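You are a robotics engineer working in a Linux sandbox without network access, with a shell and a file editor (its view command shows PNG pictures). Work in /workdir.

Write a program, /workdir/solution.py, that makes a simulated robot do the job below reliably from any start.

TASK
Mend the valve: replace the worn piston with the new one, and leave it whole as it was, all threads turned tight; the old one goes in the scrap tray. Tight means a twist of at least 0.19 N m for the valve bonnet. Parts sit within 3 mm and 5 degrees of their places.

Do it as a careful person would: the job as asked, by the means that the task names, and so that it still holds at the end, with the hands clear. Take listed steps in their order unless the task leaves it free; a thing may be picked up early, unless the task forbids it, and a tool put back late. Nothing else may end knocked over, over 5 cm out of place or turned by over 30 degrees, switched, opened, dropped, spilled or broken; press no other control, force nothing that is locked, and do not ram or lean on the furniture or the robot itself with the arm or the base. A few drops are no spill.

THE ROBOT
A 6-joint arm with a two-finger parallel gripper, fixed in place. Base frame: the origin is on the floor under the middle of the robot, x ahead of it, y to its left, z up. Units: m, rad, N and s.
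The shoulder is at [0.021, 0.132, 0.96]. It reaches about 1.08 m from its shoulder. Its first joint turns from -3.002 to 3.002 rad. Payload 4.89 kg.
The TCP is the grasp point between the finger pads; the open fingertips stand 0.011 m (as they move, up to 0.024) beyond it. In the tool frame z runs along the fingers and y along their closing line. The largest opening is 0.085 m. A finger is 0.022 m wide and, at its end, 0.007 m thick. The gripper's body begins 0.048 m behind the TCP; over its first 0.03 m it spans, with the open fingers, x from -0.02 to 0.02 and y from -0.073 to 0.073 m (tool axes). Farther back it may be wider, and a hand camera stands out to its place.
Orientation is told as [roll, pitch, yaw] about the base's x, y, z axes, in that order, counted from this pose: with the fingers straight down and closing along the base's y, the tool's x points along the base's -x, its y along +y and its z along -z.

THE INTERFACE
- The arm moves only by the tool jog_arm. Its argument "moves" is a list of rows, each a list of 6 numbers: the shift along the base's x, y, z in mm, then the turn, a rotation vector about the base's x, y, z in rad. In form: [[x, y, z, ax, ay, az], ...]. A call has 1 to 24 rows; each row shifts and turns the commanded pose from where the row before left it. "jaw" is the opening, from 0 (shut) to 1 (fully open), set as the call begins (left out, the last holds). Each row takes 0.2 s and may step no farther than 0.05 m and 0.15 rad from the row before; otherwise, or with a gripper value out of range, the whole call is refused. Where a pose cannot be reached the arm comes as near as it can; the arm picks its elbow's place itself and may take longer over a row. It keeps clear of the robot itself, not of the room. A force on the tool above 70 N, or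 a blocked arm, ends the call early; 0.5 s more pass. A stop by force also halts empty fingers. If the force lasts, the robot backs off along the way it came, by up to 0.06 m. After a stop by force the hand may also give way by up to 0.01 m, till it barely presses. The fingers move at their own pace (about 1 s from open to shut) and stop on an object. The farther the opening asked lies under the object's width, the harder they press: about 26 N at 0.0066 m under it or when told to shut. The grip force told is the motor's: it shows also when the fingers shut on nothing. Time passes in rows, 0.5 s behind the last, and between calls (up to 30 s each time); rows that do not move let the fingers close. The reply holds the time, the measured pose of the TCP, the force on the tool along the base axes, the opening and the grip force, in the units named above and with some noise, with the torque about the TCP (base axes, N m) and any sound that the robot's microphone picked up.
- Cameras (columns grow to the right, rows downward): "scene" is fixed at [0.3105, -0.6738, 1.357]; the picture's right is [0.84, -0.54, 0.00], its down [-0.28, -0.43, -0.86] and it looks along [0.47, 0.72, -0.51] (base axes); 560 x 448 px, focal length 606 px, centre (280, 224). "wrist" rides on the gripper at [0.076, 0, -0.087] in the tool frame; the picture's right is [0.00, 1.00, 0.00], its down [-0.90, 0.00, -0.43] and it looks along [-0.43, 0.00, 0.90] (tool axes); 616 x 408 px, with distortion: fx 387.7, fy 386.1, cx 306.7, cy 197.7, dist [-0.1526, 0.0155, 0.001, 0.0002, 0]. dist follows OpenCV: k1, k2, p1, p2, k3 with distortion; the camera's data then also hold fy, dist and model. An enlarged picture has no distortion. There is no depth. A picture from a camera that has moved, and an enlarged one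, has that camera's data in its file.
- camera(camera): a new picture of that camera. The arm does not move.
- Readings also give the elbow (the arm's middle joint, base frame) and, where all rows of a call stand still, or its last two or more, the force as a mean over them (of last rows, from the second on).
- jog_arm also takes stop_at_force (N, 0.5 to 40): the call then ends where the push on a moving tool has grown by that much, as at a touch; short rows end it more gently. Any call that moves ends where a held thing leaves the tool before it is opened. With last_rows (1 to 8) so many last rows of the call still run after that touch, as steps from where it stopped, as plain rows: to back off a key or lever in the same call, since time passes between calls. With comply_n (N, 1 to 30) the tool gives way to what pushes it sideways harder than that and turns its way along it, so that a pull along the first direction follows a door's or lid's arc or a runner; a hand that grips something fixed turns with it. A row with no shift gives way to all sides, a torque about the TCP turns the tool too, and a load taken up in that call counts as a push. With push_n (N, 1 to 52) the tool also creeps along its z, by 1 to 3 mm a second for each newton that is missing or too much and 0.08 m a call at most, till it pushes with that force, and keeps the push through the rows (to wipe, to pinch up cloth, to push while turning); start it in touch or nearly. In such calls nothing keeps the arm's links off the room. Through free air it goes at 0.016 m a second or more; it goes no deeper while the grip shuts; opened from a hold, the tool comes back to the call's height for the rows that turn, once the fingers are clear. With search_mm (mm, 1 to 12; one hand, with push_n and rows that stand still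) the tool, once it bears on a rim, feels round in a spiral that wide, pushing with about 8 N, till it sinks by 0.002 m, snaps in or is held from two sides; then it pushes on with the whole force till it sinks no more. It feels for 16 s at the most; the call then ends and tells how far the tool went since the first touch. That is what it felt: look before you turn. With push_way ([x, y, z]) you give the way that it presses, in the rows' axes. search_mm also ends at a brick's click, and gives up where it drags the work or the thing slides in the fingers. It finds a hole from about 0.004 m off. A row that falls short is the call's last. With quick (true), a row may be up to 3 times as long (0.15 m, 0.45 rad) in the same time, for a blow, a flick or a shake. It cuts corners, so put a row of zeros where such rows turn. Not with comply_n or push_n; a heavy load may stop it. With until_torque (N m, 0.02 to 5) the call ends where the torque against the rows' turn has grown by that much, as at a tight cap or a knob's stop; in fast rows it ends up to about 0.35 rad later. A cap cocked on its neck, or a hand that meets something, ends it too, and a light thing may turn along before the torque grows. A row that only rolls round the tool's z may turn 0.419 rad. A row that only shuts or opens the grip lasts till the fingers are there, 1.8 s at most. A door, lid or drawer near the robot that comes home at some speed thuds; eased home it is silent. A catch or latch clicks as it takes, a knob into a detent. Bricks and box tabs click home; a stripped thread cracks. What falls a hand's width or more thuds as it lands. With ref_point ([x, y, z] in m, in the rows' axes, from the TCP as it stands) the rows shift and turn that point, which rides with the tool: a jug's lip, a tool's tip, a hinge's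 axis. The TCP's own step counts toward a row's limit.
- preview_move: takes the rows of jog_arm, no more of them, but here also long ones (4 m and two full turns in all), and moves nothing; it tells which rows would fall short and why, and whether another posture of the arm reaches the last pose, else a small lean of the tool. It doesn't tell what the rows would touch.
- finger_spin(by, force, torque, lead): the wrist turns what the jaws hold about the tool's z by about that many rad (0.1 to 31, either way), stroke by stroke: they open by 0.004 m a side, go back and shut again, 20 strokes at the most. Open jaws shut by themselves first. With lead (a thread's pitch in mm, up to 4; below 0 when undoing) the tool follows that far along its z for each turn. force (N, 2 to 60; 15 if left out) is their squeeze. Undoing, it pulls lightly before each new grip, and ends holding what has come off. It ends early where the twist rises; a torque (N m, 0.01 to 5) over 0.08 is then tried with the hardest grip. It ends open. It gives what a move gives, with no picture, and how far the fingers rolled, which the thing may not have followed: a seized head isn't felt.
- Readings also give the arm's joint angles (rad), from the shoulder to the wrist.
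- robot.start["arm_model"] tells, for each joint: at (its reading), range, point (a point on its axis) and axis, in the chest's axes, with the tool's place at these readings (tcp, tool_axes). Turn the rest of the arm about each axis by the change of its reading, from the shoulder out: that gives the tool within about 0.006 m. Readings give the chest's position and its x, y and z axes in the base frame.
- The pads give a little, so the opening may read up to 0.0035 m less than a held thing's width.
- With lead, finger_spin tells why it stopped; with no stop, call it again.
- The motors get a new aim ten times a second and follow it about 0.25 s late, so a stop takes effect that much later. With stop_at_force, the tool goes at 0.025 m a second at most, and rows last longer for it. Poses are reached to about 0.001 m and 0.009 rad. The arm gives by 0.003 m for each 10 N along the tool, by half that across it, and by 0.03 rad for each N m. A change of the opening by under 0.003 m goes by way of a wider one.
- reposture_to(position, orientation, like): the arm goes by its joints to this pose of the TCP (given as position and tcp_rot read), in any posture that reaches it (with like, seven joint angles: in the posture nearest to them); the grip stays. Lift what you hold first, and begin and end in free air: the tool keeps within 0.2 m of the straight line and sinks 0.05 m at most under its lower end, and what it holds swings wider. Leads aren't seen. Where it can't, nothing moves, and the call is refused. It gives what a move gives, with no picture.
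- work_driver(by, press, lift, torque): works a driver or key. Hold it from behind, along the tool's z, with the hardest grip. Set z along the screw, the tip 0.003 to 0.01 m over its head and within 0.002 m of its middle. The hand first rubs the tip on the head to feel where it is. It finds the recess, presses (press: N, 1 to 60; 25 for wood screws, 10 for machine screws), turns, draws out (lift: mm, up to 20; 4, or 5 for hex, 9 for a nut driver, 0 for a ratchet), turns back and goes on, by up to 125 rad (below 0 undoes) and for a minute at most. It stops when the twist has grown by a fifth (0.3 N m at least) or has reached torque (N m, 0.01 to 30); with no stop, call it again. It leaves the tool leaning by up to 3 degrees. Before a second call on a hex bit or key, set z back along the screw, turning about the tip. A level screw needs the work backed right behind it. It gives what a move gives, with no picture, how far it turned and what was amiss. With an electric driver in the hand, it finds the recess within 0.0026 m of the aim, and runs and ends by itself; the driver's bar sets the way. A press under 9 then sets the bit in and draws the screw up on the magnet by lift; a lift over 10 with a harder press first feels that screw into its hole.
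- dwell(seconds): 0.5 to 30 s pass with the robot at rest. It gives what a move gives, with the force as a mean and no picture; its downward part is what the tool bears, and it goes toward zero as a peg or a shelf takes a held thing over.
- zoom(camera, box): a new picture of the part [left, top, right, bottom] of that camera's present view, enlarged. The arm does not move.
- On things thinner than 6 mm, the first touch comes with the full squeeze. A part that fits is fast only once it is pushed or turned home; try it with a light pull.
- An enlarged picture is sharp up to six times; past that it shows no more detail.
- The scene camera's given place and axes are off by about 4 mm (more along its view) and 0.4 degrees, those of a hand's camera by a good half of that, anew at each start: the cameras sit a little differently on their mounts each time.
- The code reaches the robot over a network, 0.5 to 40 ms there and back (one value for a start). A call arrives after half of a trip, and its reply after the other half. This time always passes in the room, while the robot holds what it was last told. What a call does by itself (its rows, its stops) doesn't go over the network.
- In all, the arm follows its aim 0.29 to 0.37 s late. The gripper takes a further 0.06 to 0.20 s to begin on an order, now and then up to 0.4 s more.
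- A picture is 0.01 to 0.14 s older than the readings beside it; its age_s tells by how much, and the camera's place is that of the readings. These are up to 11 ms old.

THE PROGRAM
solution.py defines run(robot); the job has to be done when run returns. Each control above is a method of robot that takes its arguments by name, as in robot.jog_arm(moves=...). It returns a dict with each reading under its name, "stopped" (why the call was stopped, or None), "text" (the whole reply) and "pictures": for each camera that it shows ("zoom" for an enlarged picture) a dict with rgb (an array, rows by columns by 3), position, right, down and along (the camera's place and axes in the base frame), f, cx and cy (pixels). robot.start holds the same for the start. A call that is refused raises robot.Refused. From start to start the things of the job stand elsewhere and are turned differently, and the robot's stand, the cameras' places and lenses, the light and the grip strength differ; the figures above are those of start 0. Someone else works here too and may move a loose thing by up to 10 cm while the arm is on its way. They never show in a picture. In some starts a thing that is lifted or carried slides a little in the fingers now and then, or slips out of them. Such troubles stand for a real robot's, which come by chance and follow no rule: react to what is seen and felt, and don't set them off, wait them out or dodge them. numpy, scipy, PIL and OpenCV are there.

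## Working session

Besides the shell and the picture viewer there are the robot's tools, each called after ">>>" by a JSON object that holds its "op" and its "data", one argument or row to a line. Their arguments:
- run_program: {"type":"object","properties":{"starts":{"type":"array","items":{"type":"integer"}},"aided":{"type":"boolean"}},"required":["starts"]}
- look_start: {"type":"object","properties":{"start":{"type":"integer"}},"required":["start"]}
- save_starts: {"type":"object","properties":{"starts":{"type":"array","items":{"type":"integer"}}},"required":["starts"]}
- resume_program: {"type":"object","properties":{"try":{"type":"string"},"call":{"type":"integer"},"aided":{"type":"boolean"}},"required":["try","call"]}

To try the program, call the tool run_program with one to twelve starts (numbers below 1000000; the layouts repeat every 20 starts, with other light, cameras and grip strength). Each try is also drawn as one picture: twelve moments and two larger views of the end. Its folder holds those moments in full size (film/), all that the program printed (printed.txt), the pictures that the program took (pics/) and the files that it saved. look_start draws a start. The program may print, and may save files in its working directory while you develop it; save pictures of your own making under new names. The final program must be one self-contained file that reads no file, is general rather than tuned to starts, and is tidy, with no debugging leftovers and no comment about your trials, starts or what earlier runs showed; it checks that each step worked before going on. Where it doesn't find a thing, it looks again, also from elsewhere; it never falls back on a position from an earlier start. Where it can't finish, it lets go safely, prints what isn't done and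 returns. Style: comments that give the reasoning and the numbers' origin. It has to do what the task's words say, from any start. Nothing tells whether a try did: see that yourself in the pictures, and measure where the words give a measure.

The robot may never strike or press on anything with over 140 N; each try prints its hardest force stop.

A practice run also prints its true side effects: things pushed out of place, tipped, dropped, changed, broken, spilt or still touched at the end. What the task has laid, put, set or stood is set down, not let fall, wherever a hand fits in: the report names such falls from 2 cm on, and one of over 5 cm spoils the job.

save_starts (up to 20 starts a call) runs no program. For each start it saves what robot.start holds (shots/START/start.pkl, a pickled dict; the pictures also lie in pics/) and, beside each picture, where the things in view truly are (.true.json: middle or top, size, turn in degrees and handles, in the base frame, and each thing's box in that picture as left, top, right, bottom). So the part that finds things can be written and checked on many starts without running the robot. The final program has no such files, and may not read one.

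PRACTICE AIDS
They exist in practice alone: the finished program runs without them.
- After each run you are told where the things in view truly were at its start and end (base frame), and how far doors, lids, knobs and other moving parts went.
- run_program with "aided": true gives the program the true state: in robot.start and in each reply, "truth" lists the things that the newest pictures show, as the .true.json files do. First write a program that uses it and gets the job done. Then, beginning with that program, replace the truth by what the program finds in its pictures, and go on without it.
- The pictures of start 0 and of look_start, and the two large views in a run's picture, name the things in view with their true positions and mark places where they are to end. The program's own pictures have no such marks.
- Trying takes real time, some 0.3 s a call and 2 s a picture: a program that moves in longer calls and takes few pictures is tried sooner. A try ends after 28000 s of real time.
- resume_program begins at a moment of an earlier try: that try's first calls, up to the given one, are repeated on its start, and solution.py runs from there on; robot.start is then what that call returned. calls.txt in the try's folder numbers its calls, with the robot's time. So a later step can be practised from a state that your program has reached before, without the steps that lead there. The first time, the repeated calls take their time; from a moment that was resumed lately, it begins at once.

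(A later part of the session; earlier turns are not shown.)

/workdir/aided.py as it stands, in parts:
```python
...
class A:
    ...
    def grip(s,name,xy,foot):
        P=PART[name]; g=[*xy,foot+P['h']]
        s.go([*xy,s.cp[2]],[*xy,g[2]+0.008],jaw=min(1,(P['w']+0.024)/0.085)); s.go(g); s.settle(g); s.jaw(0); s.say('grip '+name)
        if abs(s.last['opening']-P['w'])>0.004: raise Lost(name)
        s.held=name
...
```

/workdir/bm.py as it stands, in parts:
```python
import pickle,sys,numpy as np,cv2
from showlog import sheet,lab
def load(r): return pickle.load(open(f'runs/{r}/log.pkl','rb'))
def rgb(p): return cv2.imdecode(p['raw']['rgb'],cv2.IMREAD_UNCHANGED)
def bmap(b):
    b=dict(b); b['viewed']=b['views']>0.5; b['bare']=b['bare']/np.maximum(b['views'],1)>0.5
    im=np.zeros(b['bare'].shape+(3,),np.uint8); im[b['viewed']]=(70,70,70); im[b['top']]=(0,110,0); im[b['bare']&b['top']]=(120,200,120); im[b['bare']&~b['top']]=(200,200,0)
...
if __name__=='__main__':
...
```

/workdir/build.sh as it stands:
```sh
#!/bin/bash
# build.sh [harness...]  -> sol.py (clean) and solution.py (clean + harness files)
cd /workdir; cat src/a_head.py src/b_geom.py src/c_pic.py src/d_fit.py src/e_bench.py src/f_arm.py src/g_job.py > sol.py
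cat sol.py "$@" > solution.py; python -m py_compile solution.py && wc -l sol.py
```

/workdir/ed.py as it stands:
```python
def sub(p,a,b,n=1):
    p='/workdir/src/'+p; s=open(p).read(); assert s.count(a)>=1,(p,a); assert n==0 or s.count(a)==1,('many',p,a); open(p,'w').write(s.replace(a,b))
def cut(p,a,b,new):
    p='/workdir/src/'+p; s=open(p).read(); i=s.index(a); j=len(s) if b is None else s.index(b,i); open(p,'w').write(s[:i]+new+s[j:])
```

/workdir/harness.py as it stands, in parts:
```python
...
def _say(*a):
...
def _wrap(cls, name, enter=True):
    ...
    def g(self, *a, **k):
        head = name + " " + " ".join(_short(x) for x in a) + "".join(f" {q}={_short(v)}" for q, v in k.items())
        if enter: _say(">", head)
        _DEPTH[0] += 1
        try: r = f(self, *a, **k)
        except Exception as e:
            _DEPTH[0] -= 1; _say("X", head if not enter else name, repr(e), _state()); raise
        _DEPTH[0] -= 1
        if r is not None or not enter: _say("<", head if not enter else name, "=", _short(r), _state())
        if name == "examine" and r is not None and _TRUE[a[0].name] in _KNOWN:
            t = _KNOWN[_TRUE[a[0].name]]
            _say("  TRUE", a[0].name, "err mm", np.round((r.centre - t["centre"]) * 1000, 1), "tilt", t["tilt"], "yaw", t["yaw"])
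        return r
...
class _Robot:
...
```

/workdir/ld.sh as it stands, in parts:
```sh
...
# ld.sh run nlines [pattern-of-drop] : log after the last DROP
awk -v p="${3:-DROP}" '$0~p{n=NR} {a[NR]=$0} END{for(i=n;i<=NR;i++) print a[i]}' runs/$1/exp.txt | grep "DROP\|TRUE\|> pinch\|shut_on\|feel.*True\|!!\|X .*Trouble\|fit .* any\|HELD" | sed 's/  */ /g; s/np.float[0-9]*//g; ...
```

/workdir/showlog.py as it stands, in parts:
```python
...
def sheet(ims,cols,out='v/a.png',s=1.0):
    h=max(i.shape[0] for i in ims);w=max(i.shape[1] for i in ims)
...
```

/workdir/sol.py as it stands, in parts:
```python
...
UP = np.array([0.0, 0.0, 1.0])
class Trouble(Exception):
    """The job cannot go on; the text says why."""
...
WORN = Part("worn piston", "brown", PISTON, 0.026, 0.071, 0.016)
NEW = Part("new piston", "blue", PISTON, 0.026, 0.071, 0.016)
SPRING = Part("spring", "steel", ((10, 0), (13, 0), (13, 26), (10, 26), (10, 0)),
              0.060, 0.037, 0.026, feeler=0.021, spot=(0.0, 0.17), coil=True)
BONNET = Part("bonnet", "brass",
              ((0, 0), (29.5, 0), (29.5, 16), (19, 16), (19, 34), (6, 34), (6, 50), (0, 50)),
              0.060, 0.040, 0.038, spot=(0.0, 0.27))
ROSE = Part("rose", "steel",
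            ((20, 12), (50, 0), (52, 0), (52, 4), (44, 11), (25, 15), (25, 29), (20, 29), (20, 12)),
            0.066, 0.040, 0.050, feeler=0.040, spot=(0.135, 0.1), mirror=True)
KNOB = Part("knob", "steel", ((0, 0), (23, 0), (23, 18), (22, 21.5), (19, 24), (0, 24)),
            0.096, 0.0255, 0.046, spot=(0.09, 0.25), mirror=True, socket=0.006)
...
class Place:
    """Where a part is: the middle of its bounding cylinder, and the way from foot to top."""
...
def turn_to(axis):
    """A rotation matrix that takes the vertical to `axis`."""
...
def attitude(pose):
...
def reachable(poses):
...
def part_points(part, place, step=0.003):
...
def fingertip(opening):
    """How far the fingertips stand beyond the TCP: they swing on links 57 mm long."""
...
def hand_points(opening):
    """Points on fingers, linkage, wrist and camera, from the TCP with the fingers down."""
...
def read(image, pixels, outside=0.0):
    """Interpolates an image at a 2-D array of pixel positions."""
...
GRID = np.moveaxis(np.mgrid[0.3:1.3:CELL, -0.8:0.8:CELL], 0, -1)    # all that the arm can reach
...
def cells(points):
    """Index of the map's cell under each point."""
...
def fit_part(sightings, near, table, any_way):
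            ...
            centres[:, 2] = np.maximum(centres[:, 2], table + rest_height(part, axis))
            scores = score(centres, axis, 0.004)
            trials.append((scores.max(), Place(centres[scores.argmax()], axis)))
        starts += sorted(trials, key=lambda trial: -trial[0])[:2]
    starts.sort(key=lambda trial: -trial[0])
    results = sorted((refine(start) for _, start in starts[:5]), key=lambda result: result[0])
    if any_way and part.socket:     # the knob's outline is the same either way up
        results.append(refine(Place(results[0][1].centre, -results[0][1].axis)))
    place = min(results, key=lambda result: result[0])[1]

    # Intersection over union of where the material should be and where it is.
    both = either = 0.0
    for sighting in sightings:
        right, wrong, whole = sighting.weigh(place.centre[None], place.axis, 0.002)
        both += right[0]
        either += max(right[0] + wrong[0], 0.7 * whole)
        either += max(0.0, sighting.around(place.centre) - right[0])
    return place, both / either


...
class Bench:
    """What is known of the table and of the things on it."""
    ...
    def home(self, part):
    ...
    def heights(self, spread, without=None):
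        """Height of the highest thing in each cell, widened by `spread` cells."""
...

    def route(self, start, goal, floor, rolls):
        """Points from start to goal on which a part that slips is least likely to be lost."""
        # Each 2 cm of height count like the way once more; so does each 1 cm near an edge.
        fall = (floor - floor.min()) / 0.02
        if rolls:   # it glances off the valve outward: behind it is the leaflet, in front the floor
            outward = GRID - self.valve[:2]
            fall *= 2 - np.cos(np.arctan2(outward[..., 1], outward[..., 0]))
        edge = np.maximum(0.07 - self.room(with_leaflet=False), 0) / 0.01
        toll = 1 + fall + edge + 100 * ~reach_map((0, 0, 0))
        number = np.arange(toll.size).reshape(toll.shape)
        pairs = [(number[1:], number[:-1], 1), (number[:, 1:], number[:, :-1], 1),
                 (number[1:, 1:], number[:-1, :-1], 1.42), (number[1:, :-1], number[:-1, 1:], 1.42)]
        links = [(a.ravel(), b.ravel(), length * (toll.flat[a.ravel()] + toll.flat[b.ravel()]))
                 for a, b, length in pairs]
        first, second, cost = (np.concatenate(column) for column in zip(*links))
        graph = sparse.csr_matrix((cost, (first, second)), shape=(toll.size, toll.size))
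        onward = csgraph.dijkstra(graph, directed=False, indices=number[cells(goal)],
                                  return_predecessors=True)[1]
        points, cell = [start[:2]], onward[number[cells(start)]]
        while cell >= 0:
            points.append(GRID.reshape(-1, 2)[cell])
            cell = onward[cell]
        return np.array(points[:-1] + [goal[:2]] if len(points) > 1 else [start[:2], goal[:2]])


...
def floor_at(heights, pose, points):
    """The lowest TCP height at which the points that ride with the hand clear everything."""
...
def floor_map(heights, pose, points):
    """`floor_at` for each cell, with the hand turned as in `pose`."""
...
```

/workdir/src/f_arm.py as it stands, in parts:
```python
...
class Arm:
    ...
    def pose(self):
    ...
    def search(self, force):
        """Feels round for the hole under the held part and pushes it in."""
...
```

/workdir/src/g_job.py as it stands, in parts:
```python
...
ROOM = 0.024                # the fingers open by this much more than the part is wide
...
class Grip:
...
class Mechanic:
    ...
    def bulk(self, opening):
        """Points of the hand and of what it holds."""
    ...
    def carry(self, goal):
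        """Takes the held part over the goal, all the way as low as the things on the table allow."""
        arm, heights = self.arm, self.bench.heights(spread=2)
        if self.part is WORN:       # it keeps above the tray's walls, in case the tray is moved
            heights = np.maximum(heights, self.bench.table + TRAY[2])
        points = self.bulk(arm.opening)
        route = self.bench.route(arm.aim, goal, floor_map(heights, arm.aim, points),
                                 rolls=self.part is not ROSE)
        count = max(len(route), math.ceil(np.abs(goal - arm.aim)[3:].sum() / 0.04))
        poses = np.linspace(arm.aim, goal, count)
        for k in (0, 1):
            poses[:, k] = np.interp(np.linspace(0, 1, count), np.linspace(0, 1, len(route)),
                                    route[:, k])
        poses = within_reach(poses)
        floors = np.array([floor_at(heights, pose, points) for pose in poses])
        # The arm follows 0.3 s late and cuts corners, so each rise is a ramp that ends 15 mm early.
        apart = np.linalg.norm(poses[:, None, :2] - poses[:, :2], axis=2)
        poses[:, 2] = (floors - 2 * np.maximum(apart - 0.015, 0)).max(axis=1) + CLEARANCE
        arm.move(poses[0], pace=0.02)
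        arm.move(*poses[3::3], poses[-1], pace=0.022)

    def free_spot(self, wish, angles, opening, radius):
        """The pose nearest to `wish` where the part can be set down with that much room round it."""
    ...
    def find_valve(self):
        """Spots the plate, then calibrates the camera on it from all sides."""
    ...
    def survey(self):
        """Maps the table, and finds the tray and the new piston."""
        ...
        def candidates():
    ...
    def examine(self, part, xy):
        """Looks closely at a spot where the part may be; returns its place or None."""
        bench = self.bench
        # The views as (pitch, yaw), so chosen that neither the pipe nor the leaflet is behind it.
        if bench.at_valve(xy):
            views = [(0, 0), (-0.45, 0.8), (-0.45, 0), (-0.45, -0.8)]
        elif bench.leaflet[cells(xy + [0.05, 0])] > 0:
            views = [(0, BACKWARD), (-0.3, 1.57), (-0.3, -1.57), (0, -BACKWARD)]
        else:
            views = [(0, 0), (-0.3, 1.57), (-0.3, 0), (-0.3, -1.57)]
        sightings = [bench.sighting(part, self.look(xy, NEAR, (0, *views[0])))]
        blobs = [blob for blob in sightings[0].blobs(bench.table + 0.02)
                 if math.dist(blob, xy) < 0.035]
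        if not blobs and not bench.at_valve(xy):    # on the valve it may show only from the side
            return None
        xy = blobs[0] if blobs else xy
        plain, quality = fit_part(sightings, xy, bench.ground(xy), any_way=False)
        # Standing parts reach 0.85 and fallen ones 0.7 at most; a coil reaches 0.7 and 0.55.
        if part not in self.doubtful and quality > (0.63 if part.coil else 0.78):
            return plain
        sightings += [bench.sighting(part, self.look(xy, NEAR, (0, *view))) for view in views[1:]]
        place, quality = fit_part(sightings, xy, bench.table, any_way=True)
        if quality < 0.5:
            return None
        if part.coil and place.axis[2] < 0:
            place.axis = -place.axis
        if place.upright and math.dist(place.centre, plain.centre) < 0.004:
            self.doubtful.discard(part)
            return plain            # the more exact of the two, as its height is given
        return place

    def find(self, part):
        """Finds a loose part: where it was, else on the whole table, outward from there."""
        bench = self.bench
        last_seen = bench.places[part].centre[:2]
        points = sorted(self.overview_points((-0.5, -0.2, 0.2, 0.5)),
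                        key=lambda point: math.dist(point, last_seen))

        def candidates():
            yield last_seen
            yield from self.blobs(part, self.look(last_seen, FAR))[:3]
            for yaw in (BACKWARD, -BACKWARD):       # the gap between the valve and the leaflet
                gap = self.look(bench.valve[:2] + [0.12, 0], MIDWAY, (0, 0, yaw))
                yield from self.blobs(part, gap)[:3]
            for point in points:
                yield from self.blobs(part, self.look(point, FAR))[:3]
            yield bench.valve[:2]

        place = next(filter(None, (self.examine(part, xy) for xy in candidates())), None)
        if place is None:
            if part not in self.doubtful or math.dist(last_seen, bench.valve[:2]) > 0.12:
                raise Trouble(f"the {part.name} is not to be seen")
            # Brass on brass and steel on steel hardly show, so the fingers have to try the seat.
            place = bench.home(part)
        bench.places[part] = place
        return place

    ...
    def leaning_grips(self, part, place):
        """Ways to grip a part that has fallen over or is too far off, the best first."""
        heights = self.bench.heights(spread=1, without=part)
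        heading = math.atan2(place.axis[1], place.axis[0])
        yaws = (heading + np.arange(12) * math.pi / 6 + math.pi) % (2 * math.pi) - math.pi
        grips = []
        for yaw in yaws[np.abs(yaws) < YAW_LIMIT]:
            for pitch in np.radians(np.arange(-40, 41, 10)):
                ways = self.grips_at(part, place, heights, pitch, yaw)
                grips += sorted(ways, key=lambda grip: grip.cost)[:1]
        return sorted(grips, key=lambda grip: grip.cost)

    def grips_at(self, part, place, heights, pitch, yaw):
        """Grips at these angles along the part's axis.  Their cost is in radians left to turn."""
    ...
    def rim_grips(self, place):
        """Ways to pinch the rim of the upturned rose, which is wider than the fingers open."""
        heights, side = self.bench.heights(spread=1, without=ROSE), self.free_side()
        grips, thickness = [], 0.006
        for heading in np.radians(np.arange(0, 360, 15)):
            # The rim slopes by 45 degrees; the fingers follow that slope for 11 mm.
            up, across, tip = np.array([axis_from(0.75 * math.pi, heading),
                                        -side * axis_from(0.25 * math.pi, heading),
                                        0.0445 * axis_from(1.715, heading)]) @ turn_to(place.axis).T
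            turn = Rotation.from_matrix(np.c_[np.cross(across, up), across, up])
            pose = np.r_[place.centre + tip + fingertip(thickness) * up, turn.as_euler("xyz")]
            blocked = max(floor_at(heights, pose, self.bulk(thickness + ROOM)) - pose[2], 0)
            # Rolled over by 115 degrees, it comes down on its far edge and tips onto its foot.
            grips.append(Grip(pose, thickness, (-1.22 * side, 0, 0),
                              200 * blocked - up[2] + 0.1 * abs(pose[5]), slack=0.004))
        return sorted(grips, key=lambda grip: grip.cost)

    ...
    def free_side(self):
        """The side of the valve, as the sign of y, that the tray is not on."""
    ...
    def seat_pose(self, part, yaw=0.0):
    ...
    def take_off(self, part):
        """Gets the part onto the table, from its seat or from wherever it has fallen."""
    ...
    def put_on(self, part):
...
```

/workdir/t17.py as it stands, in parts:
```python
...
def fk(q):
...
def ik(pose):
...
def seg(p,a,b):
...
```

```bash
cd /workdir && cat > t18.py <<'E'
from t17 import *
import re
def parts(pose,o):
    q=ik(pose); J,_,_=fk(q); h0=hand_points(o); h0=h0[h0[:,2]<0.17]; h=attitude(pose).apply(h0)+pose[:3]
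    n=np.array([-np.sin(q[0]),np.cos(q[0]),0]); w=J[4]; e=J[3]
    d=np.minimum(seg(h,e,w),seg(h,w-0.05*n,w+0.127*n))
    cam=h0[:,0]<-0.045; plug=(h0[:,0]>0.043); link=h0[:,2]<0.06
    return np.array([d[cam].min(),d[plug].min(),d[link&~cam].min(),q[5]])
if __name__=='__main__':
    print('hit',parts(np.array([0.6484,0.0525,0.8395,-1.218,0,0]),0.085))
    rows=[]
    for f in glob.glob('runs/02[3-6]_*/exp.txt'):
        for l in open(f):
            m=re.search(r'< carry \[([^\]]*)\].*p\[([^\]]*)\] o(\S+) F\[([^\]]*)\]',l)
            if m:
                g=np.array(m.group(1).split(),float); p=np.array(m.group(2).split(),float)
                if g[4]>0.9: rows.append((parts(np.r_[g[:2],g[2],g[3:]],0.085),g[:2],np.abs(p-g)[[0,1,3,4,5]].max(),m.group(3),np.abs(np.array(m.group(4).split(','),float)).max()))
    rows.sort(key=lambda r:r[0][0]); print(len(rows))
    for r in rows[:6]+sorted(rows,key=lambda r:r[0][2])[:4]: print(*r)
    print(max(r[2] for r in rows),max(r[4] for r in rows))
E
OMP_NUM_THREADS=1 python t18.py | cut -c1-150; grep -h '!!' runs/02[3-6]_*/exp.txt | sed 's/|.*//; s/[0-9.]\+/N/g; s/^ *//' | sort | uniq -c | sort -rn | cut -c1-200 | head -20
```

```text
hit [0.076 0.125 0.054 2.72 ]
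52
[0.023 0.143 0.124 2.546] [0.71 0.17] 0.007 0.0412 1.1
[0.024 0.144 0.125 2.536] [0.735 0.195] 0.007200000000000095 0.0586 2.4
[0.024 0.144 0.126 2.535] [0.63  0.155] 0.017200000000000104 0.0413 0.7
[0.024 0.144 0.126 2.531] [0.73 0.2 ] 0.8937999999999999 0.0427 0.6
[0.024 0.144 0.126 2.531] [0.73 0.2 ] 0.0047999999999999154 0.0472 0.5
[0.024 0.144 0.126 2.531] [0.63 0.16] 0.007 0.0587 2.6
[0.033 0.134 0.11  2.602] [0.78 0.1 ] 0.01419999999999999 0.0416 1.1
[0.028 0.136 0.114 2.589] [0.71  0.105] 0.0030000000000000027 0.0586 1.1
[0.028 0.137 0.114 2.587] [0.715 0.11 ] 0.007200000000000095 0.0588 2.8
[0.028 0.149 0.117 2.479] [0.78 0.3 ] 0.004 0.0457 0.5
1.8268 2.8
     42 !! ['heard: pop'] 
     37 !! ['out of reach, approached as far as the arm can: row N (row N: joint N at its end (N is at the shoulder); short by N m and N rad)'] 
     22 !! ['heard: snap'] 
     20 !! ['stopped in row N: the torque grew by the amount asked; the commanded pose is now the measured one'] 
     17 !! ['heard: thud'] 
      8 !! ['stopped in row N: the held thing left the tool; the commanded pose is now the measured one'] 
      3 !! ['stops so far: N, the hardest at N N'] 
      2 !! ['the tool went since the first touch: [-N, N, N]', 'stopped in row N: it sank and bears again, or is held from two sides; the commanded pose is now the measured one'] 
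      2 !! ['the tool went since the first touch: [-N, N, -N]'] 
      2 !! ['the tool went since the first touch: [-N, -N, -N]'] 
      1 !! ['the tool went since the first touch: [N, N, N]', 'stopped in row N: it sank and bears again, or is held from two sides; the commanded pose is now the measured one'] 
      1 !! ['the tool went since the first touch: [-N, -N, -N]', 'stopped in row N: it sank and bears again, or is held from two sides; the commanded pose is now the measured one'] 
      1 !! ['stops so far: N, the hardest at N N', 'stopped in row N: the force on the tool passed its limit at N N (the readings are from after the stop); the commanded pose is now the measured one']
      1 !! ['out of reach, approached as far as the arm can: row N (row N: joint N at its end (N is at the shoulder); short by N m and N rad)', 'stops so far: N, the hardest at N N'] 
      1 !! ['heard: thud, thud'] 
```

```bash
cd /workdir && cat > t19.py <<'E'
from t18 import *
for x,y in ((0.55,-0.25),(0.55,0.1),(0.75,-0.2),(0.7,0.3),(0.92,0.0)):
    out=[]
    for yaw in np.arange(-2.6,2.61,0.65):
        p=np.array([x,y,0.778,-0.785,0,yaw])
        out.append('%3.0f'%(1000*parts(p,0.085)[2]) if reachable(p) else '  -')
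    print(x,y,*out)
for x,y in ((0.55,0.1),(0.58,0.35),(0.78,0.05),(0.78,0.35),(0.68,0.2),(0.6,-0.1),(0.8,0.5)):
    e=np.array([x,y,0.84,1.22,0,-1.57])
    print(x,y,parts(e,0.085),np.round(gap(e,0.085)[3],3),reachable(e),[ '%3.0f'%(1000*min(parts(e*u+(1-u)*np.array([x,y-0.2,0.85,-0.785,0,yaw]),0.03)[2] for u in (0.3,0.55,0.8))) for yaw in (-2.6,-1.3,0,1.3,2.6)])
E
OMP_NUM_THREADS=1 python t19.py
```

```text
0.55 -0.25 186 178 142 108 154 181 187   -   -
0.55 0.1 187 186 178 143 109 151 181 187   -
0.75 -0.2 186   - 153 115 133 176 186 193   -
0.7 0.3 193 186   - 157 120 125 175 186 192
0.92 0.0   -   -   -   - 110 167 184 187 199
0.55 0.1 [0.155 0.112 0.186 1.444] 0.089 True ['187', '186', '184', '193', '188']
0.58 0.35 [0.164 0.072 0.158 2.107] 0.092 True ['173', '181', '183', '188', '188']
0.78 0.05 [0.155 0.118 0.186 1.407] 0.089 True ['187', '186', '184', '192', '188']
0.78 0.35 [0.162 0.084 0.17  1.939] 0.09 True ['176', '184', '183', '188', '188']
0.68 0.2 [0.159 0.1   0.182 1.722] 0.089 True ['181', '188', '182', '189', '188']
0.6 -0.1 [0.147 0.133 0.186 0.893] 0.093 True ['188', '184', '191', '189', '188']
0.8 0.5 [0.164 0.071 0.158 2.115] 0.092 True ['172', '179', '184', '188', '188']
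```

```bash
cd /workdir && python cases.py 999; cat > t20.py <<'E'
import pickle,numpy as np
C=[c for c in pickle.load(open('cases.pkl','rb')) if c['n']==4 and c['t'] and c['run']>='023' and c['q']>=0.5]
for part in ('knob','rose','bonnet','spring','worn piston','new piston'):
    good=[c['q'] for c in C if c['part']==part and np.linalg.norm(c['c']-c['t']['centre'])<0.007]
    bad=[(c['q'],int(1000*np.linalg.norm(c['c']-c['t']['centre']))) for c in C if c['part']==part and np.linalg.norm(c['c']-c['t']['centre'])>=0.007 and not (part=='rose' and c['run']<'031')]
    print(part,len(good),np.percentile(good,[0,5,10,25,50]).round(2),sorted(set(bad)))
E
python t20.py
```

```text
734
knob 47 [0.5  0.74 0.77 0.81 0.88] [(0.54, 110), (0.59, 129), (0.59, 145), (0.61, 10), (0.67, 7)]
rose 240 [0.59 0.77 0.82 0.87 0.88] [(0.56, 45), (0.62, 24), (0.64, 27), (0.66, 130), (0.67, 132), (0.67, 133), (0.67, 134), (0.68, 15), (0.68, 131), (0.68, 137), (0.69, 133), (0.69, 134), (0.7, 33), (0.78, 9), (0.84, 43)]
bonnet 52 [0.66 0.73 0.78 0.81 0.82] []
spring 31 [0.55 0.58 0.6  0.76 0.79] []
worn piston 35 [0.58 0.6  0.61 0.64 0.68] []
new piston 20 [0.54 0.56 0.61 0.77 0.82] [(0.89, 26)]
```

```bash
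cd /workdir && python - <<'E'
from ed import *
sub('g_job.py','''"""Looks closely at a spot where the part may be; returns its place or None."""''','''"""Looks closely at a spot where the part may be; returns its place and how well it fits."""''')
sub('g_job.py','''from the side
            return None
''','''from the side
            return None, 0.0
''')
sub('g_job.py','''(0.63 if part.coil else 0.78):
            return plain
''','''(0.63 if part.coil else 0.78):
            return plain, quality
''')
cut('g_job.py','''        if quality < 0.5:
            return None
''','    def find(self, part):','''        if quality > 0.5 and place.upright and math.dist(place.centre, plain.centre) < 0.004:
            self.doubtful.discard(part)
            place = plain           # the more exact of the two, as its height is given
        return place, quality

''')
sub('d_fit.py','''    place = min(results, key=lambda result: result[0])[1]
''','''    place = min(results, key=lambda result: result[0])[1]
    if part.coil and place.axis[2] < 0:
        place.axis = -place.axis
''')
sub('g_job.py','''        place = next(filter(None, (self.examine(part, xy) for xy in candidates())), None)
''','''        # A fit under 0.5 is no part.  One polished part fits the other's shape by up to 0.7.
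        place, best = None, 0.5
        for xy in candidates():
            seen, quality = self.examine(part, xy)
            if quality > best:
                place, best = seen, quality
                if best > 0.72 or not part.mirror:
                    break
''')
sub('g_job.py','''        heights, side = self.bench.heights(spread=1, without=ROSE), self.free_side()
        grips, thickness = [], 0.006
''','''        heights = self.bench.heights(spread=1, without=ROSE)
        grips, thickness = [], 0.006
''')
cut('g_job.py','''            # The rim slopes by 45''','''        return sorted(grips, key=lambda grip: grip.cost)

    def stand_up''','''            # The fingers follow the rim's slope of 45 degrees till their tips are 11 mm in.
            rim = turn_to(place.axis) @ Rotation.from_rotvec(heading * UP).as_matrix()
            tip = place.centre + rim @ [0, 0.044, -0.0065]
            turn = Rotation.from_matrix(rim) * Rotation.from_euler("x", -0.75 * math.pi)
            turn = turn * Rotation.from_euler("z", math.pi)
            pose = np.r_[tip + fingertip(thickness) * turn.apply(UP), turn.as_euler("xyz")]
            blocked = max(floor_at(heights, pose, self.bulk(thickness + ROOM)) - pose[2], 0)
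            # Rolled over by 115 degrees, it comes down on its far edge and tips onto its foot.  The
            # wrist then leans toward the robot; leaning sideways, the fingers would meet the forearm.
            grips.append(Grip(pose, thickness, (1.22, 0, -math.pi / 2),
                              200 * blocked - turn.apply(UP)[2] + 0.1 * abs(pose[5]), slack=0.004))
''')
sub('g_job.py','''        route = self.bench.route(arm.aim, goal, floor_map(heights, arm.aim, points),
                                 rolls=self.part is not ROSE)
''','''        route = self.bench.route(arm.aim, goal, floor_map(heights, arm.aim, points))
''')
sub('e_bench.py','def route(self, start, goal, floor, rolls):','def route(self, start, goal, floor):')
sub('e_bench.py','''        if rolls:   # it glances off the valve outward: behind it is the leaflet, in front the floor
            outward = GRID - self.valve[:2]
            fall *= 2 - np.cos(np.arctan2(outward[..., 1], outward[..., 0]))
''','''        # A part glances off the valve outward: behind it is the leaflet, in front of it the floor.
        outward = GRID - self.valve[:2]
        fall *= 2 - np.cos(np.arctan2(outward[..., 1], outward[..., 0]))
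''')
s=open('harness.py').read()
s=s.replace('''if name == "examine" and r is not None and''','''if name == "examine" and r[1] > 0.5 and''').replace('(r.centre - t["centre"])','(r[0].centre - t["centre"])')
open('harness.py','w').write(s)
E
./build.sh; cat > t21.py <<'E'
from sol import *
import bm
np.set_printoptions(precision=3,suppress=True,linewidth=150)
class M(Mechanic):
    def __init__(s): s.part=None
P={p.name:p for p in (WORN,NEW,SPRING,BONNET,ROSE,KNOB)}
ims=[]
for st in range(200,212):
    L=bm.load(f'027_start{st}'); m=M(); b=m.bench=Bench(L['bench']['valve']); vars(b).update(L['bench'])
    b.places={P[n]:Place(*v) for n,v in L['pics'][16]['places'].items() if n!='rose'}
    if st==200:
        for g in m.rim_grips(Place(np.r_[b.valve[:2]+[-0.15,0],b.table+0.0145],-UP))[:3]: print(g)
    start=m.seat_pose(ROSE); m.part=ROSE; m.load=part_points(ROSE,b.home(ROSE))-start[:3]
    goal=m.free_spot(b.valve[:2]+np.multiply(ROSE.spot,[-1,1]),(0,0,0),0.074,ROSE.radius)
    h=b.heights(spread=2); f=floor_map(h,start,m.bulk(0.05)); r=b.route(start,goal,f)
    im=np.dstack([np.clip((h-b.table)/0.13*200+40*b.top,0,255).astype(np.uint8)]*3)
    for p in r: im[cells(p)]=(255,0,0) if f[cells(p)]-f.min()>0.03 else (0,255,0)
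    i,j=cells(b.valve[:2]); ims.append(cv2.resize(im[i-45:i+45,j-35:j+65][::-1,::-1],None,fx=2.5,fy=2.5,interpolation=0)); print(st,round(np.linalg.norm(np.diff(r,axis=0),axis=1).sum(),2),end='; ')
bm.sheet(ims,4)
E
OMP_NUM_THREADS=1 python t21.py
```

```text
1558 sol.py
Grip(pose=array([ 0.64 ,  0.161,  0.779, -0.785,  0.   ,  0.   ]), width=0.006, end=(1.22, 0, -1.5707963267948966), cost=np.float64(-0.7071067811865475), slack=0.004)
Grip(pose=array([ 0.656,  0.159,  0.779, -0.785,  0.   , -0.262]), width=0.006, end=(1.22, 0, -1.5707963267948966), cost=np.float64(-0.6809268424066326), slack=0.004)
Grip(pose=array([ 0.624,  0.159,  0.779, -0.785,  0.   ,  0.262]), width=0.006, end=(1.22, 0, -1.5707963267948966), cost=np.float64(-0.6809268424066325), slack=0.004)
200 0.51; 201 0.51; 202 0.47; 203 0.47; 204 0.56; 205 0.56; 206 0.41; 207 0.43; 208 0.56; 209 0.46; 210 0.47; 211 0.51; 
```

View /workdir/v/a.png

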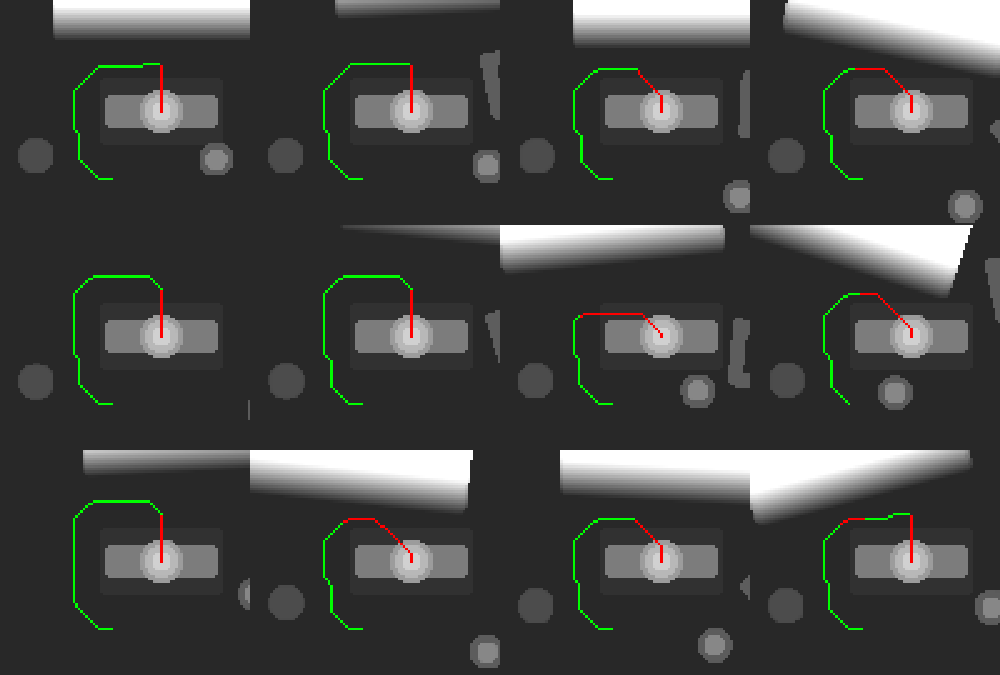

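```bash
cd /workdir && python - <<'E'
from ed import *
cut('g_job.py','''            rim = turn_to(place.axis) @''','''            pose = np.r_[tip + fingertip(thickness)''','''            rim = Rotation.from_matrix(turn_to(place.axis)) * Rotation.from_rotvec(heading * UP)
            turn = rim * Rotation.from_euler("zx", [180, -135], degrees=True)
            tip = place.centre + rim.apply([0, 0.044, 0.008 - ROSE.height / 2])
''')
E
cat > rose_i.py <<'E'
def run(robot):
    m = Mechanic(_Robot(robot))
    try:
        m.find_valve(); m.survey(); m.take_off(KNOB)
        for k in range(3):
            if _INJ["n"] >= NMAX: break
            m.take_off(ROSE)
            if _INJ["n"] >= NMAX: break
            m.put_on(ROSE)
        print("ok")
    except Exception: _say(_tb.format_exc()); print(_tb.format_exc()[-70:])
    _pickle.dump(dict(pics=_PICS, bench={k: v for k, v in vars(m.bench).items() if k != "places"}), open("log.pkl", "wb"))
_su = Mechanic.stand_up; _N = [0]
def _su2(self, grip):
    _N[0] += 1
    if _N[0] > 7: raise Trouble("enough")
    _su(self, grip)
Mechanic.stand_up = _su2
SEED=1; NMAX=3; PER_PART=3; HIGH=0.1; P_DROP={"other":0.0,"rose":0.7}
E
./build.sh harness.py inject.py rose_i.py
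```

```text
1557 sol.py
```

>>> {"op": "run_program", "data": {
  "starts": [3,7,9,11,2,10,6,19],
  "aided": true
}}

```text
start 3: the program ran to its end; ended at 840 s after 337 calls; force stops 0; side effects: none; picture: runs/037_start3/film.png
truly, at the start (base frame, m): new piston middle [0.55, -0.158, 0.771], turned 104.0 degrees; chrome rose middle [0.74, -0.05, 0.821], turned -90.0 degrees; push knob middle [0.74, -0.05, 0.848], turned -90.0 degrees; scrap top [0.703, -0.313, 0.744], turned -55.0 degrees
truly, at the end (base frame, m): new piston middle [0.55, -0.158, 0.771], turned 104.0 degrees; chrome rose middle [0.74, -0.05, 0.821], turned -105.0 degrees; valve bonnet middle [0.74, -0.05, 0.825], turned -90.0 degrees; push knob middle [0.65, 0.202, 0.752], turned -90.0 degrees; scrap top [0.703, -0.313, 0.744], turned -55.0 degrees; valve leaflet middle [0.958, -0.034, 0.873], turned -102.0 degrees; scrap tray middle [0.703, -0.313, 0.757], turned -55.0 degrees
the rose slipped
the rose slipped
the rose slipped
ok

start 7: the program ran to its end; ended at 606 s after 242 calls; force stops 0; side effects: none; picture: runs/037_start7/film.png
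truly, at the start (base frame, m): new piston middle [0.677, -0.068, 0.771], turned -36.0 degrees; chrome rose middle [0.79, -0.1, 0.821], turned -90.0 degrees; push knob middle [0.79, -0.1, 0.848], turned -90.0 degrees; scrap top [0.896, -0.342, 0.744], turned -77.0 degrees
truly, at the end (base frame, m): new piston middle [0.677, -0.068, 0.771], turned -36.0 degrees; chrome rose middle [0.79, -0.1, 0.821], turned -136.0 degrees; valve bonnet middle [0.79, -0.1, 0.825], turned -90.0 degrees; push knob middle [0.701, 0.15, 0.752], turned -90.0 degrees; scrap top [0.896, -0.342, 0.744], turned -77.0 degrees; valve leaflet middle [1.035, 0.006, 0.873], turned -106.0 degrees; scrap tray middle [0.896, -0.342, 0.757], turned -77.0 degrees
the rose slipped
the rose slipped
the rose slipped
ok

start 9: the program ran to its end; ended at 1362 s after 432 calls; force stops 0; side effects: none; picture: runs/037_start9/film.png
truly, at the start (base frame, m): new piston middle [0.659, -0.201, 0.771], turned -56.0 degrees; chrome rose middle [0.84, -0.05, 0.821], turned -90.0 degrees; push knob middle [0.84, -0.05, 0.848], turned -90.0 degrees; scrap top [0.854, -0.364, 0.744], turned -79.0 degrees
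truly, at the end (base frame, m): new piston middle [0.659, -0.201, 0.771], turned -56.0 degrees; chrome rose middle [0.84, -0.05, 0.821], turned -165.0 degrees; valve bonnet middle [0.84, -0.05, 0.825], turned -90.0 degrees; push knob middle [0.75, 0.2, 0.752], turned -90.0 degrees; scrap top [0.854, -0.364, 0.744], turned -79.0 degrees; valve leaflet middle [1.068, 0.057, 0.873], turned -95.0 degrees; scrap tray middle [0.854, -0.364, 0.757], turned -79.0 degrees
the rose slipped
standing the rose up
the rose slipped
the rose slipped
standing the rose up
the rose slipped
ok

start 11: the program ran to its end; ended at 577 s after 255 calls; force stops 0; side effects: none; picture: runs/037_start11/film.png
truly, at the start (base frame, m): new piston middle [0.698, -0.111, 0.771], turned 175.0 degrees; chrome rose middle [0.79, 0.05, 0.821], turned -90.0 degrees; push knob middle [0.79, 0.05, 0.848], turned -90.0 degrees; scrap top [0.87, -0.251, 0.744], turned 40.0 degrees
truly, at the end (base frame, m): new piston middle [0.698, -0.111, 0.771], turned 175.0 degrees; chrome rose middle [0.791, 0.05, 0.821], turned -119.0 degrees; valve bonnet middle [0.79, 0.05, 0.825], turned -90.0 degrees; push knob middle [0.7, 0.302, 0.752], turned -90.0 degrees; valve leaflet middle [1.021, 0.166, 0.873], turned -74.0 degrees; scrap tray middle [0.87, -0.251, 0.757], turned 40.0 degrees
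the rose slipped
the rose slipped
the rose slipped
ok

start 2: the program ran to its end; ended at 734 s after 268 calls; force stops 0; side effects: none; picture: runs/037_start2/film.png
truly, at the start (base frame, m): new piston middle [0.619, -0.257, 0.771], turned -77.0 degrees; chrome rose middle [0.79, -0.1, 0.821], turned -90.0 degrees; push knob middle [0.79, -0.1, 0.848], turned -90.0 degrees; scrap top [0.799, -0.346, 0.744], turned -92.0 degrees
truly, at the end (base frame, m): new piston middle [0.619, -0.257, 0.771], turned -77.0 degrees; chrome rose middle [0.79, -0.1, 0.821], turned -15.0 degrees; valve bonnet middle [0.79, -0.1, 0.825], turned -90.0 degrees; scrap top [0.799, -0.346, 0.744], turned -92.0 degrees; valve leaflet middle [1.023, -0.148, 0.873], turned -89.0 degrees; scrap tray middle [0.799, -0.346, 0.757], turned -92.0 degrees
the rose slipped
the rose slipped
standing the rose up
the rose slipped
ok

start 10: the program ran to its end; ended at 753 s after 273 calls; force stops 0; side effects: none; picture: runs/037_start10/film.png
truly, at the start (base frame, m): new piston middle [0.523, -0.107, 0.771], turned -158.0 degrees; chrome rose middle [0.69, 0.0, 0.821], turned -90.0 degrees; push knob middle [0.69, 0.0, 0.848], turned -90.0 degrees; scrap top [0.644, -0.262, 0.744], turned 128.0 degrees
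truly, at the end (base frame, m): new piston middle [0.523, -0.107, 0.771], turned -158.0 degrees; chrome rose middle [0.554, 0.103, 0.754], turned 75.0 degrees; valve bonnet middle [0.69, 0.0, 0.825], turned -90.0 degrees; push knob middle [0.6, 0.251, 0.752], turned -90.0 degrees; scrap top [0.644, -0.262, 0.744], turned 128.0 degrees; valve leaflet middle [0.919, -0.027, 0.873], turned -94.0 degrees; scrap tray middle [0.644, -0.262, 0.757], turned 128.0 degrees
the rose slipped
standing the rose up
the rose slipped
the rose slipped
standing the rose up
ok

start 6: the program ran to its end; ended at 514 s after 214 calls; force stops 0; side effects: none; picture: runs/037_start6/film.png
truly, at the start (base frame, m): new piston middle [0.781, -0.023, 0.771], turned -118.0 degrees; chrome rose middle [0.89, 0.05, 0.821], turned -90.0 degrees; push knob middle [0.89, 0.05, 0.848], turned -90.0 degrees; scrap top [0.853, -0.173, 0.744], turned -96.0 degrees
truly, at the end (base frame, m): new piston middle [0.781, -0.023, 0.771], turned -118.0 degrees; chrome rose middle [0.891, 0.05, 0.821], turned -34.0 degrees; valve bonnet middle [0.89, 0.05, 0.825], turned -90.0 degrees; scrap top [0.853, -0.173, 0.744], turned -96.0 degrees; scrap tray middle [0.853, -0.173, 0.757], turned -96.0 degrees; valve leaflet middle [1.141, 0.152, 0.873], turned -84.0 degrees
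the rose slipped
standing the rose up
the rose slipped
standing the rose up
the rose slipped
standing the rose up
ok

start 19: the program ran to its end; ended at 559 s after 224 calls; force stops 0; side effects: none; picture: runs/037_start19/film.png
truly, at the start (base frame, m): new piston middle [0.72, -0.186, 0.771], turned -8.0 degrees; chrome rose middle [0.89, -0.1, 0.821], turned -90.0 degrees; push knob middle [0.89, -0.1, 0.848], turned -90.0 degrees; scrap top [0.829, -0.344, 0.744], turned -58.0 degrees
truly, at the end (base frame, m): new piston middle [0.72, -0.186, 0.771], turned -8.0 degrees; chrome rose middle [0.891, -0.1, 0.821], turned -127.0 degrees; valve bonnet middle [0.89, -0.1, 0.825], turned -90.0 degrees; push knob middle [0.802, 0.15, 0.752], turned -90.0 degrees; scrap top [0.829, -0.344, 0.744], turned -58.0 degrees; valve leaflet middle [1.139, -0.113, 0.873], turned -80.0 degrees; scrap tray middle [0.829, -0.344, 0.757], turned -58.0 degrees
the rose slipped
standing the rose up
the rose slipped
the rose slipped
standing the rose up
ok
```

```bash
cd /workdir && cat > rt2.py <<'E'
import sys,glob,re,bm,numpy as np
TR={"knob": "push knob", "rose": "chrome rose", "bonnet": "valve bonnet", "spring": "valve spring","worn piston": "worn piston", "new piston": "new piston"}
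for d in sorted(glob.glob('runs/'+sys.argv[1]+'_*')):
    L=bm.load(d[5:]); V=L['bench']['valve']; ls=[l.strip() for l in open(d+'/exp.txt')]; pic=None; n=0; part='-'
    for k,l in enumerate(ls):
        if l.startswith('> recover'):
            x=[q for q in ls[max(0,k-8):k] if q.startswith('X')][0]; p=np.array(re.search(r' p\[([^\]]*)\]',x).group(1).split(),float)
            part=[q for q in ls[:k] if q.startswith('> fetch')][-1][8:]
            print(); print(d[9:],part,'inj' if any('DROP' in q for q in ls[max(0,k-8):k]) else 'nat',np.round((p[:3]-V[:3])*1000).astype(int),end=' -> '); n=1
        if l.startswith('pic '): pic=int(l.split()[1])
        if l.startswith(('> insert','> lay_')): n=0
        if l.startswith('TRUE '+part) and n:
            t=L['pics'][pic]['truth'][TR[part]]; e=np.abs(np.array(re.search(r'\[(.*)\]',l).group(1).split(),float)).max()
            print((str(np.round((np.array(t['centre'])-V[:3])*1000).astype(int)) if n==1 else '')+f"t{t['tilt']}"+('(err %.0f)'%e if e>3 else ''),end=' '); n+=1
print()
E
python rt2.py 037 | sed 's/  */ /g' | cut -c1-150
```

```text
start10 rose inj [ 75 46 150] -> [55 29 49]t51 t0 
start10 rose inj [ 60 33 162] -> [86 43 18]t6 
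start10 rose inj [ 88 57 146] -> [99 40 30]t19 t19 t19 t0 
start11 rose inj [ 60 3 163] -> [106 4 17]t4 
start11 rose inj [ 62 4 162] -> [101 3 18]t5(err 4) 
start11 rose inj [ 4 5 155] -> [107 2 13]t0(err 12) t0 
start19 rose inj [ 66 61 147] -> [107 -58 13]t180 
start19 rose inj [ 62 109 172] -> [ 62 165 13]t0 
start19 rose inj [ 12 3 158] -> [ 98 -66 13]t180 t180 t0 
start2 rose inj [ 78 47 145] -> [79 58 19]t6 
start2 rose inj [ -1 4 155] -> [ 90 -19 13]t180(err 11) t180 t0 
start2 rose inj [ 67 41 163] -> [80 48 19]t6 
start3 rose inj [ 46 18 162] -> [72 59 20]t7 t7 
start3 rose inj [ 60 36 160] -> [75 55 19]t7 
start3 rose inj [ 62 48 155] -> [76 64 19]t6 
start6 rose inj [ 43 35 162] -> [107 31 14]t0 
start6 rose inj [ 72 35 146] -> [96 34 19]t5(err 4) 
start6 rose inj [ 62 64 146] -> [108 30 14]t0 t0 
start7 rose inj [ 74 43 154] -> [74 69 19]t6(err 5) 
start7 rose inj [ 23 3 162] -> [72 55 20]t7 t7 
start7 rose inj [ 75 60 149] -> [79 78 18]t6(err 4) 
start9 rose inj [ 66 54 155] -> [80 12 16]t173 t173 t173 t173 t173 t173 t173 t0 
start9 rose inj [ 34 22 163] -> [72 61 19]t7 t7 
start9 rose inj [ 4 5 152] -> [ 78 -36 14]t179 t179 t0 
start9 rose nat [-82 163 59] -> [-122 132 13]t0 
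```

```bash
cd /workdir && wc -l src/*.py | tail -1 && grep "DROP\|TRUE rose\|> pinch\|shut_on\|feel.*True\|!!\|X " runs/037_start9/exp.txt | awk '/DROP/{f=1} f' | sed 's/  */ /g; s/np.float[0-9]*//g; s/| t[0-9.]*//; s/> pinch rose P([^)]*)//' | cut -c1-140 | head -30; echo; for r in 19 2; do grep "DROP\|TRUE rose\|> pinch\|shut_on\|feel.*True\|!!\|X " runs/037_start$r/exp.txt | grep -A4 "tilt 180" | sed 's/  */ /g; s/np.float[0-9]*//g; s/| t[0-9.]*//; s/> pinch rose P([^)]*)//' | cut -c1-140 | tail -8; done
```

```text
 1557 total
 DROP rose row 3 of 31 V+ [0.066 0.054 0.155]
 X carry [0.705 0.05 0.7808 0. 0. 0. ] Mishap('slipped')  p[0.9066 0.0032 0.896 0. 0.002 0. ] o0.0622 F[-0.6, 0.1, 0.1] Tz-0.02
 X lay_out Mishap('slipped')  p[0.9066 0.0032 0.896 0. 0.002 0. ] o0.0622 F[-0.6, 0.1, 0.1] Tz-0.02
 TRUE rose err mm [-0.2 -0.3 0.5] tilt 173 yaw -111.0
 TRUE rose err mm [-0.7 0.1 0.4] tilt 173 yaw -111.0
 TRUE rose err mm [-0.5 -0.1 0.6] tilt 173 yaw -111.0
 TRUE rose err mm [ 0.1 -0.3 0.4] tilt 173 yaw -111.0
 TRUE rose err mm [-0.7 -0.1 0.6] tilt 173 yaw -111.0
 TRUE rose err mm [-0.7 -0.2 0.7] tilt 173 yaw -111.0
 TRUE rose err mm [ 0.1 -0.4 0.6] tilt 173 yaw -111.0
  G([ 0.92 0.024 0.778 -0.836 -0.128 -0.03 ] w0.006 end [ 0. -1.57] c-0.7)
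 < shut_on 0.0060 0.0040 = True  p[ 0.9192 0.0248 0.777 -0.836 -0.128 -0.025 ] o0.0059 F[1.1, -0.1, 0.2] Tz-0.03
 < feel 0.8191 3 = True  p[ 0.7095 0.3112 0.8396 1.22 -0.006 -1.573 ] o0.0059 F[-0.1, 0.8, -0.2] Tz-0.02
 TRUE rose err mm [ 0.5 -0.3 1.3] tilt 0 yaw 14.0
  G([0.71 0.314 0.781 0. 0. 0. ] w0.050 end None c0.0)
 < shut_on 0.0500 0.0030 = True  p[ 0.7102 0.3135 0.781 -0.002 -0.002 0.002 ] o0.0483 F[-0.7, -0.4, 0.5] Tz0.02
 < feel 0.7608 3 = True  p[ 0.7108 0.0558 0.7808 -0.002 -0.002 0.002 ] o0.0483 F[-0.4, 0.7, -0.8] Tz0.0
 TRUE rose err mm [-0. -0.5 1.3] tilt 0 yaw 15.0
 TRUE rose err mm [-0.1 -0.6 1.3] tilt 0 yaw 15.0
  G([0.711 0.055 0.781 0. 0. 0. ] w0.050 end None c0.0)
 < shut_on 0.0500 0.0030 = True  p[0.7106 0.0555 0.7812 0.004 0.002 0.002 ] o0.0486 F[-0.4, -0.6, -0.9] Tz-0.02
 DROP rose row 27 of 31 V+ [0.034 0.022 0.163]
 X carry [ 0.8405 -0.0504 0.8468 0. 0. 0. ] Mishap('slipped')  p[ 0.8745 -0.0283 0.9034 -0.003 -0.003 0.002 ] o0.0606 F[-0.3, -0.3, -0.3] Tz
 X insert Mishap('slipped')  p[ 0.8745 -0.0283 0.9034 -0.003 -0.003 0.002 ] o0.0606 F[-0.3, -0.3, -0.3] Tz0.0
 TRUE rose err mm [ 1.2 -0. -0. ] tilt 7 yaw 42.0
 TRUE rose err mm [ 0.3 -0. 1.1] tilt 7 yaw 42.0
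  G([0.913 0.011 0.787 0. 0. 0. ] w0.050 end None c0.0)
 < shut_on 0.0500 0.0030 = True  p[ 0.9133 0.011 0.7868 -0.003 0. 0.004 ] o0.0489 F[0.2, 0.6, -0.4] Tz-0.02
 < feel 0.7676 3 = True  p[ 0.7099 0.055 0.7863 -0.007 -0.002 0.004 ] o0.0484 F[0.4, 0.1, -0.8] Tz-0.03
 TRUE rose err mm [ 0.5 -0.4 1.3] tilt 0 yaw 45.0

 DROP rose row 9 of 40 V+ [0.062 0.109 0.172]
--
 TRUE rose err mm [ 1.1 -0.3 0.7] tilt 180 yaw 46.0
 TRUE rose err mm [ 0.3 -0.3 0.5] tilt 180 yaw 46.0
  G([ 0.983 -0.105 0.778 -0.792 -0.01 0.076] w0.006 end [ 0. -1.57] c-0.7)
 < shut_on 0.0060 0.0040 = True  p[ 0.9834 -0.105 0.7774 -0.794 -0.012 0.077 ] o0.006 F[-0.2, 0.6, 0.1] Tz-0.04
 < feel 0.8188 3 = True  p[ 0.7526 0.2538 0.839 1.222 -0.001 -1.569 ] o0.006 F[0.1, 0.2, 0.9] Tz0.01
 TRUE rose err mm [-0.3 0.1 1.1] tilt 0 yaw -127.0
 TRUE rose err mm [11. 0.1 5.5] tilt 180 yaw -74.0
 TRUE rose err mm [-0.8 0.4 0.7] tilt 180 yaw -74.0
  G([ 0.882 -0.057 0.778 -0.794 0.019 -0.037] w0.006 end [ 0. -1.57] c-0.7)
 < shut_on 0.0060 0.0040 = True  p[ 0.8817 -0.0575 0.7783 -0.792 0.019 -0.037 ] o0.0054 F[0.1, -0.3, 0.0] Tz0.04
 < feel 0.8190 3 = True  p[ 0.6552 0.259 0.8398 1.218 0.007 -1.569 ] o0.0054 F[-0.4, 0.0, 0.8] Tz0.01
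 TRUE rose err mm [ 0.4 -0.3 1.2] tilt 0 yaw -13.0
```

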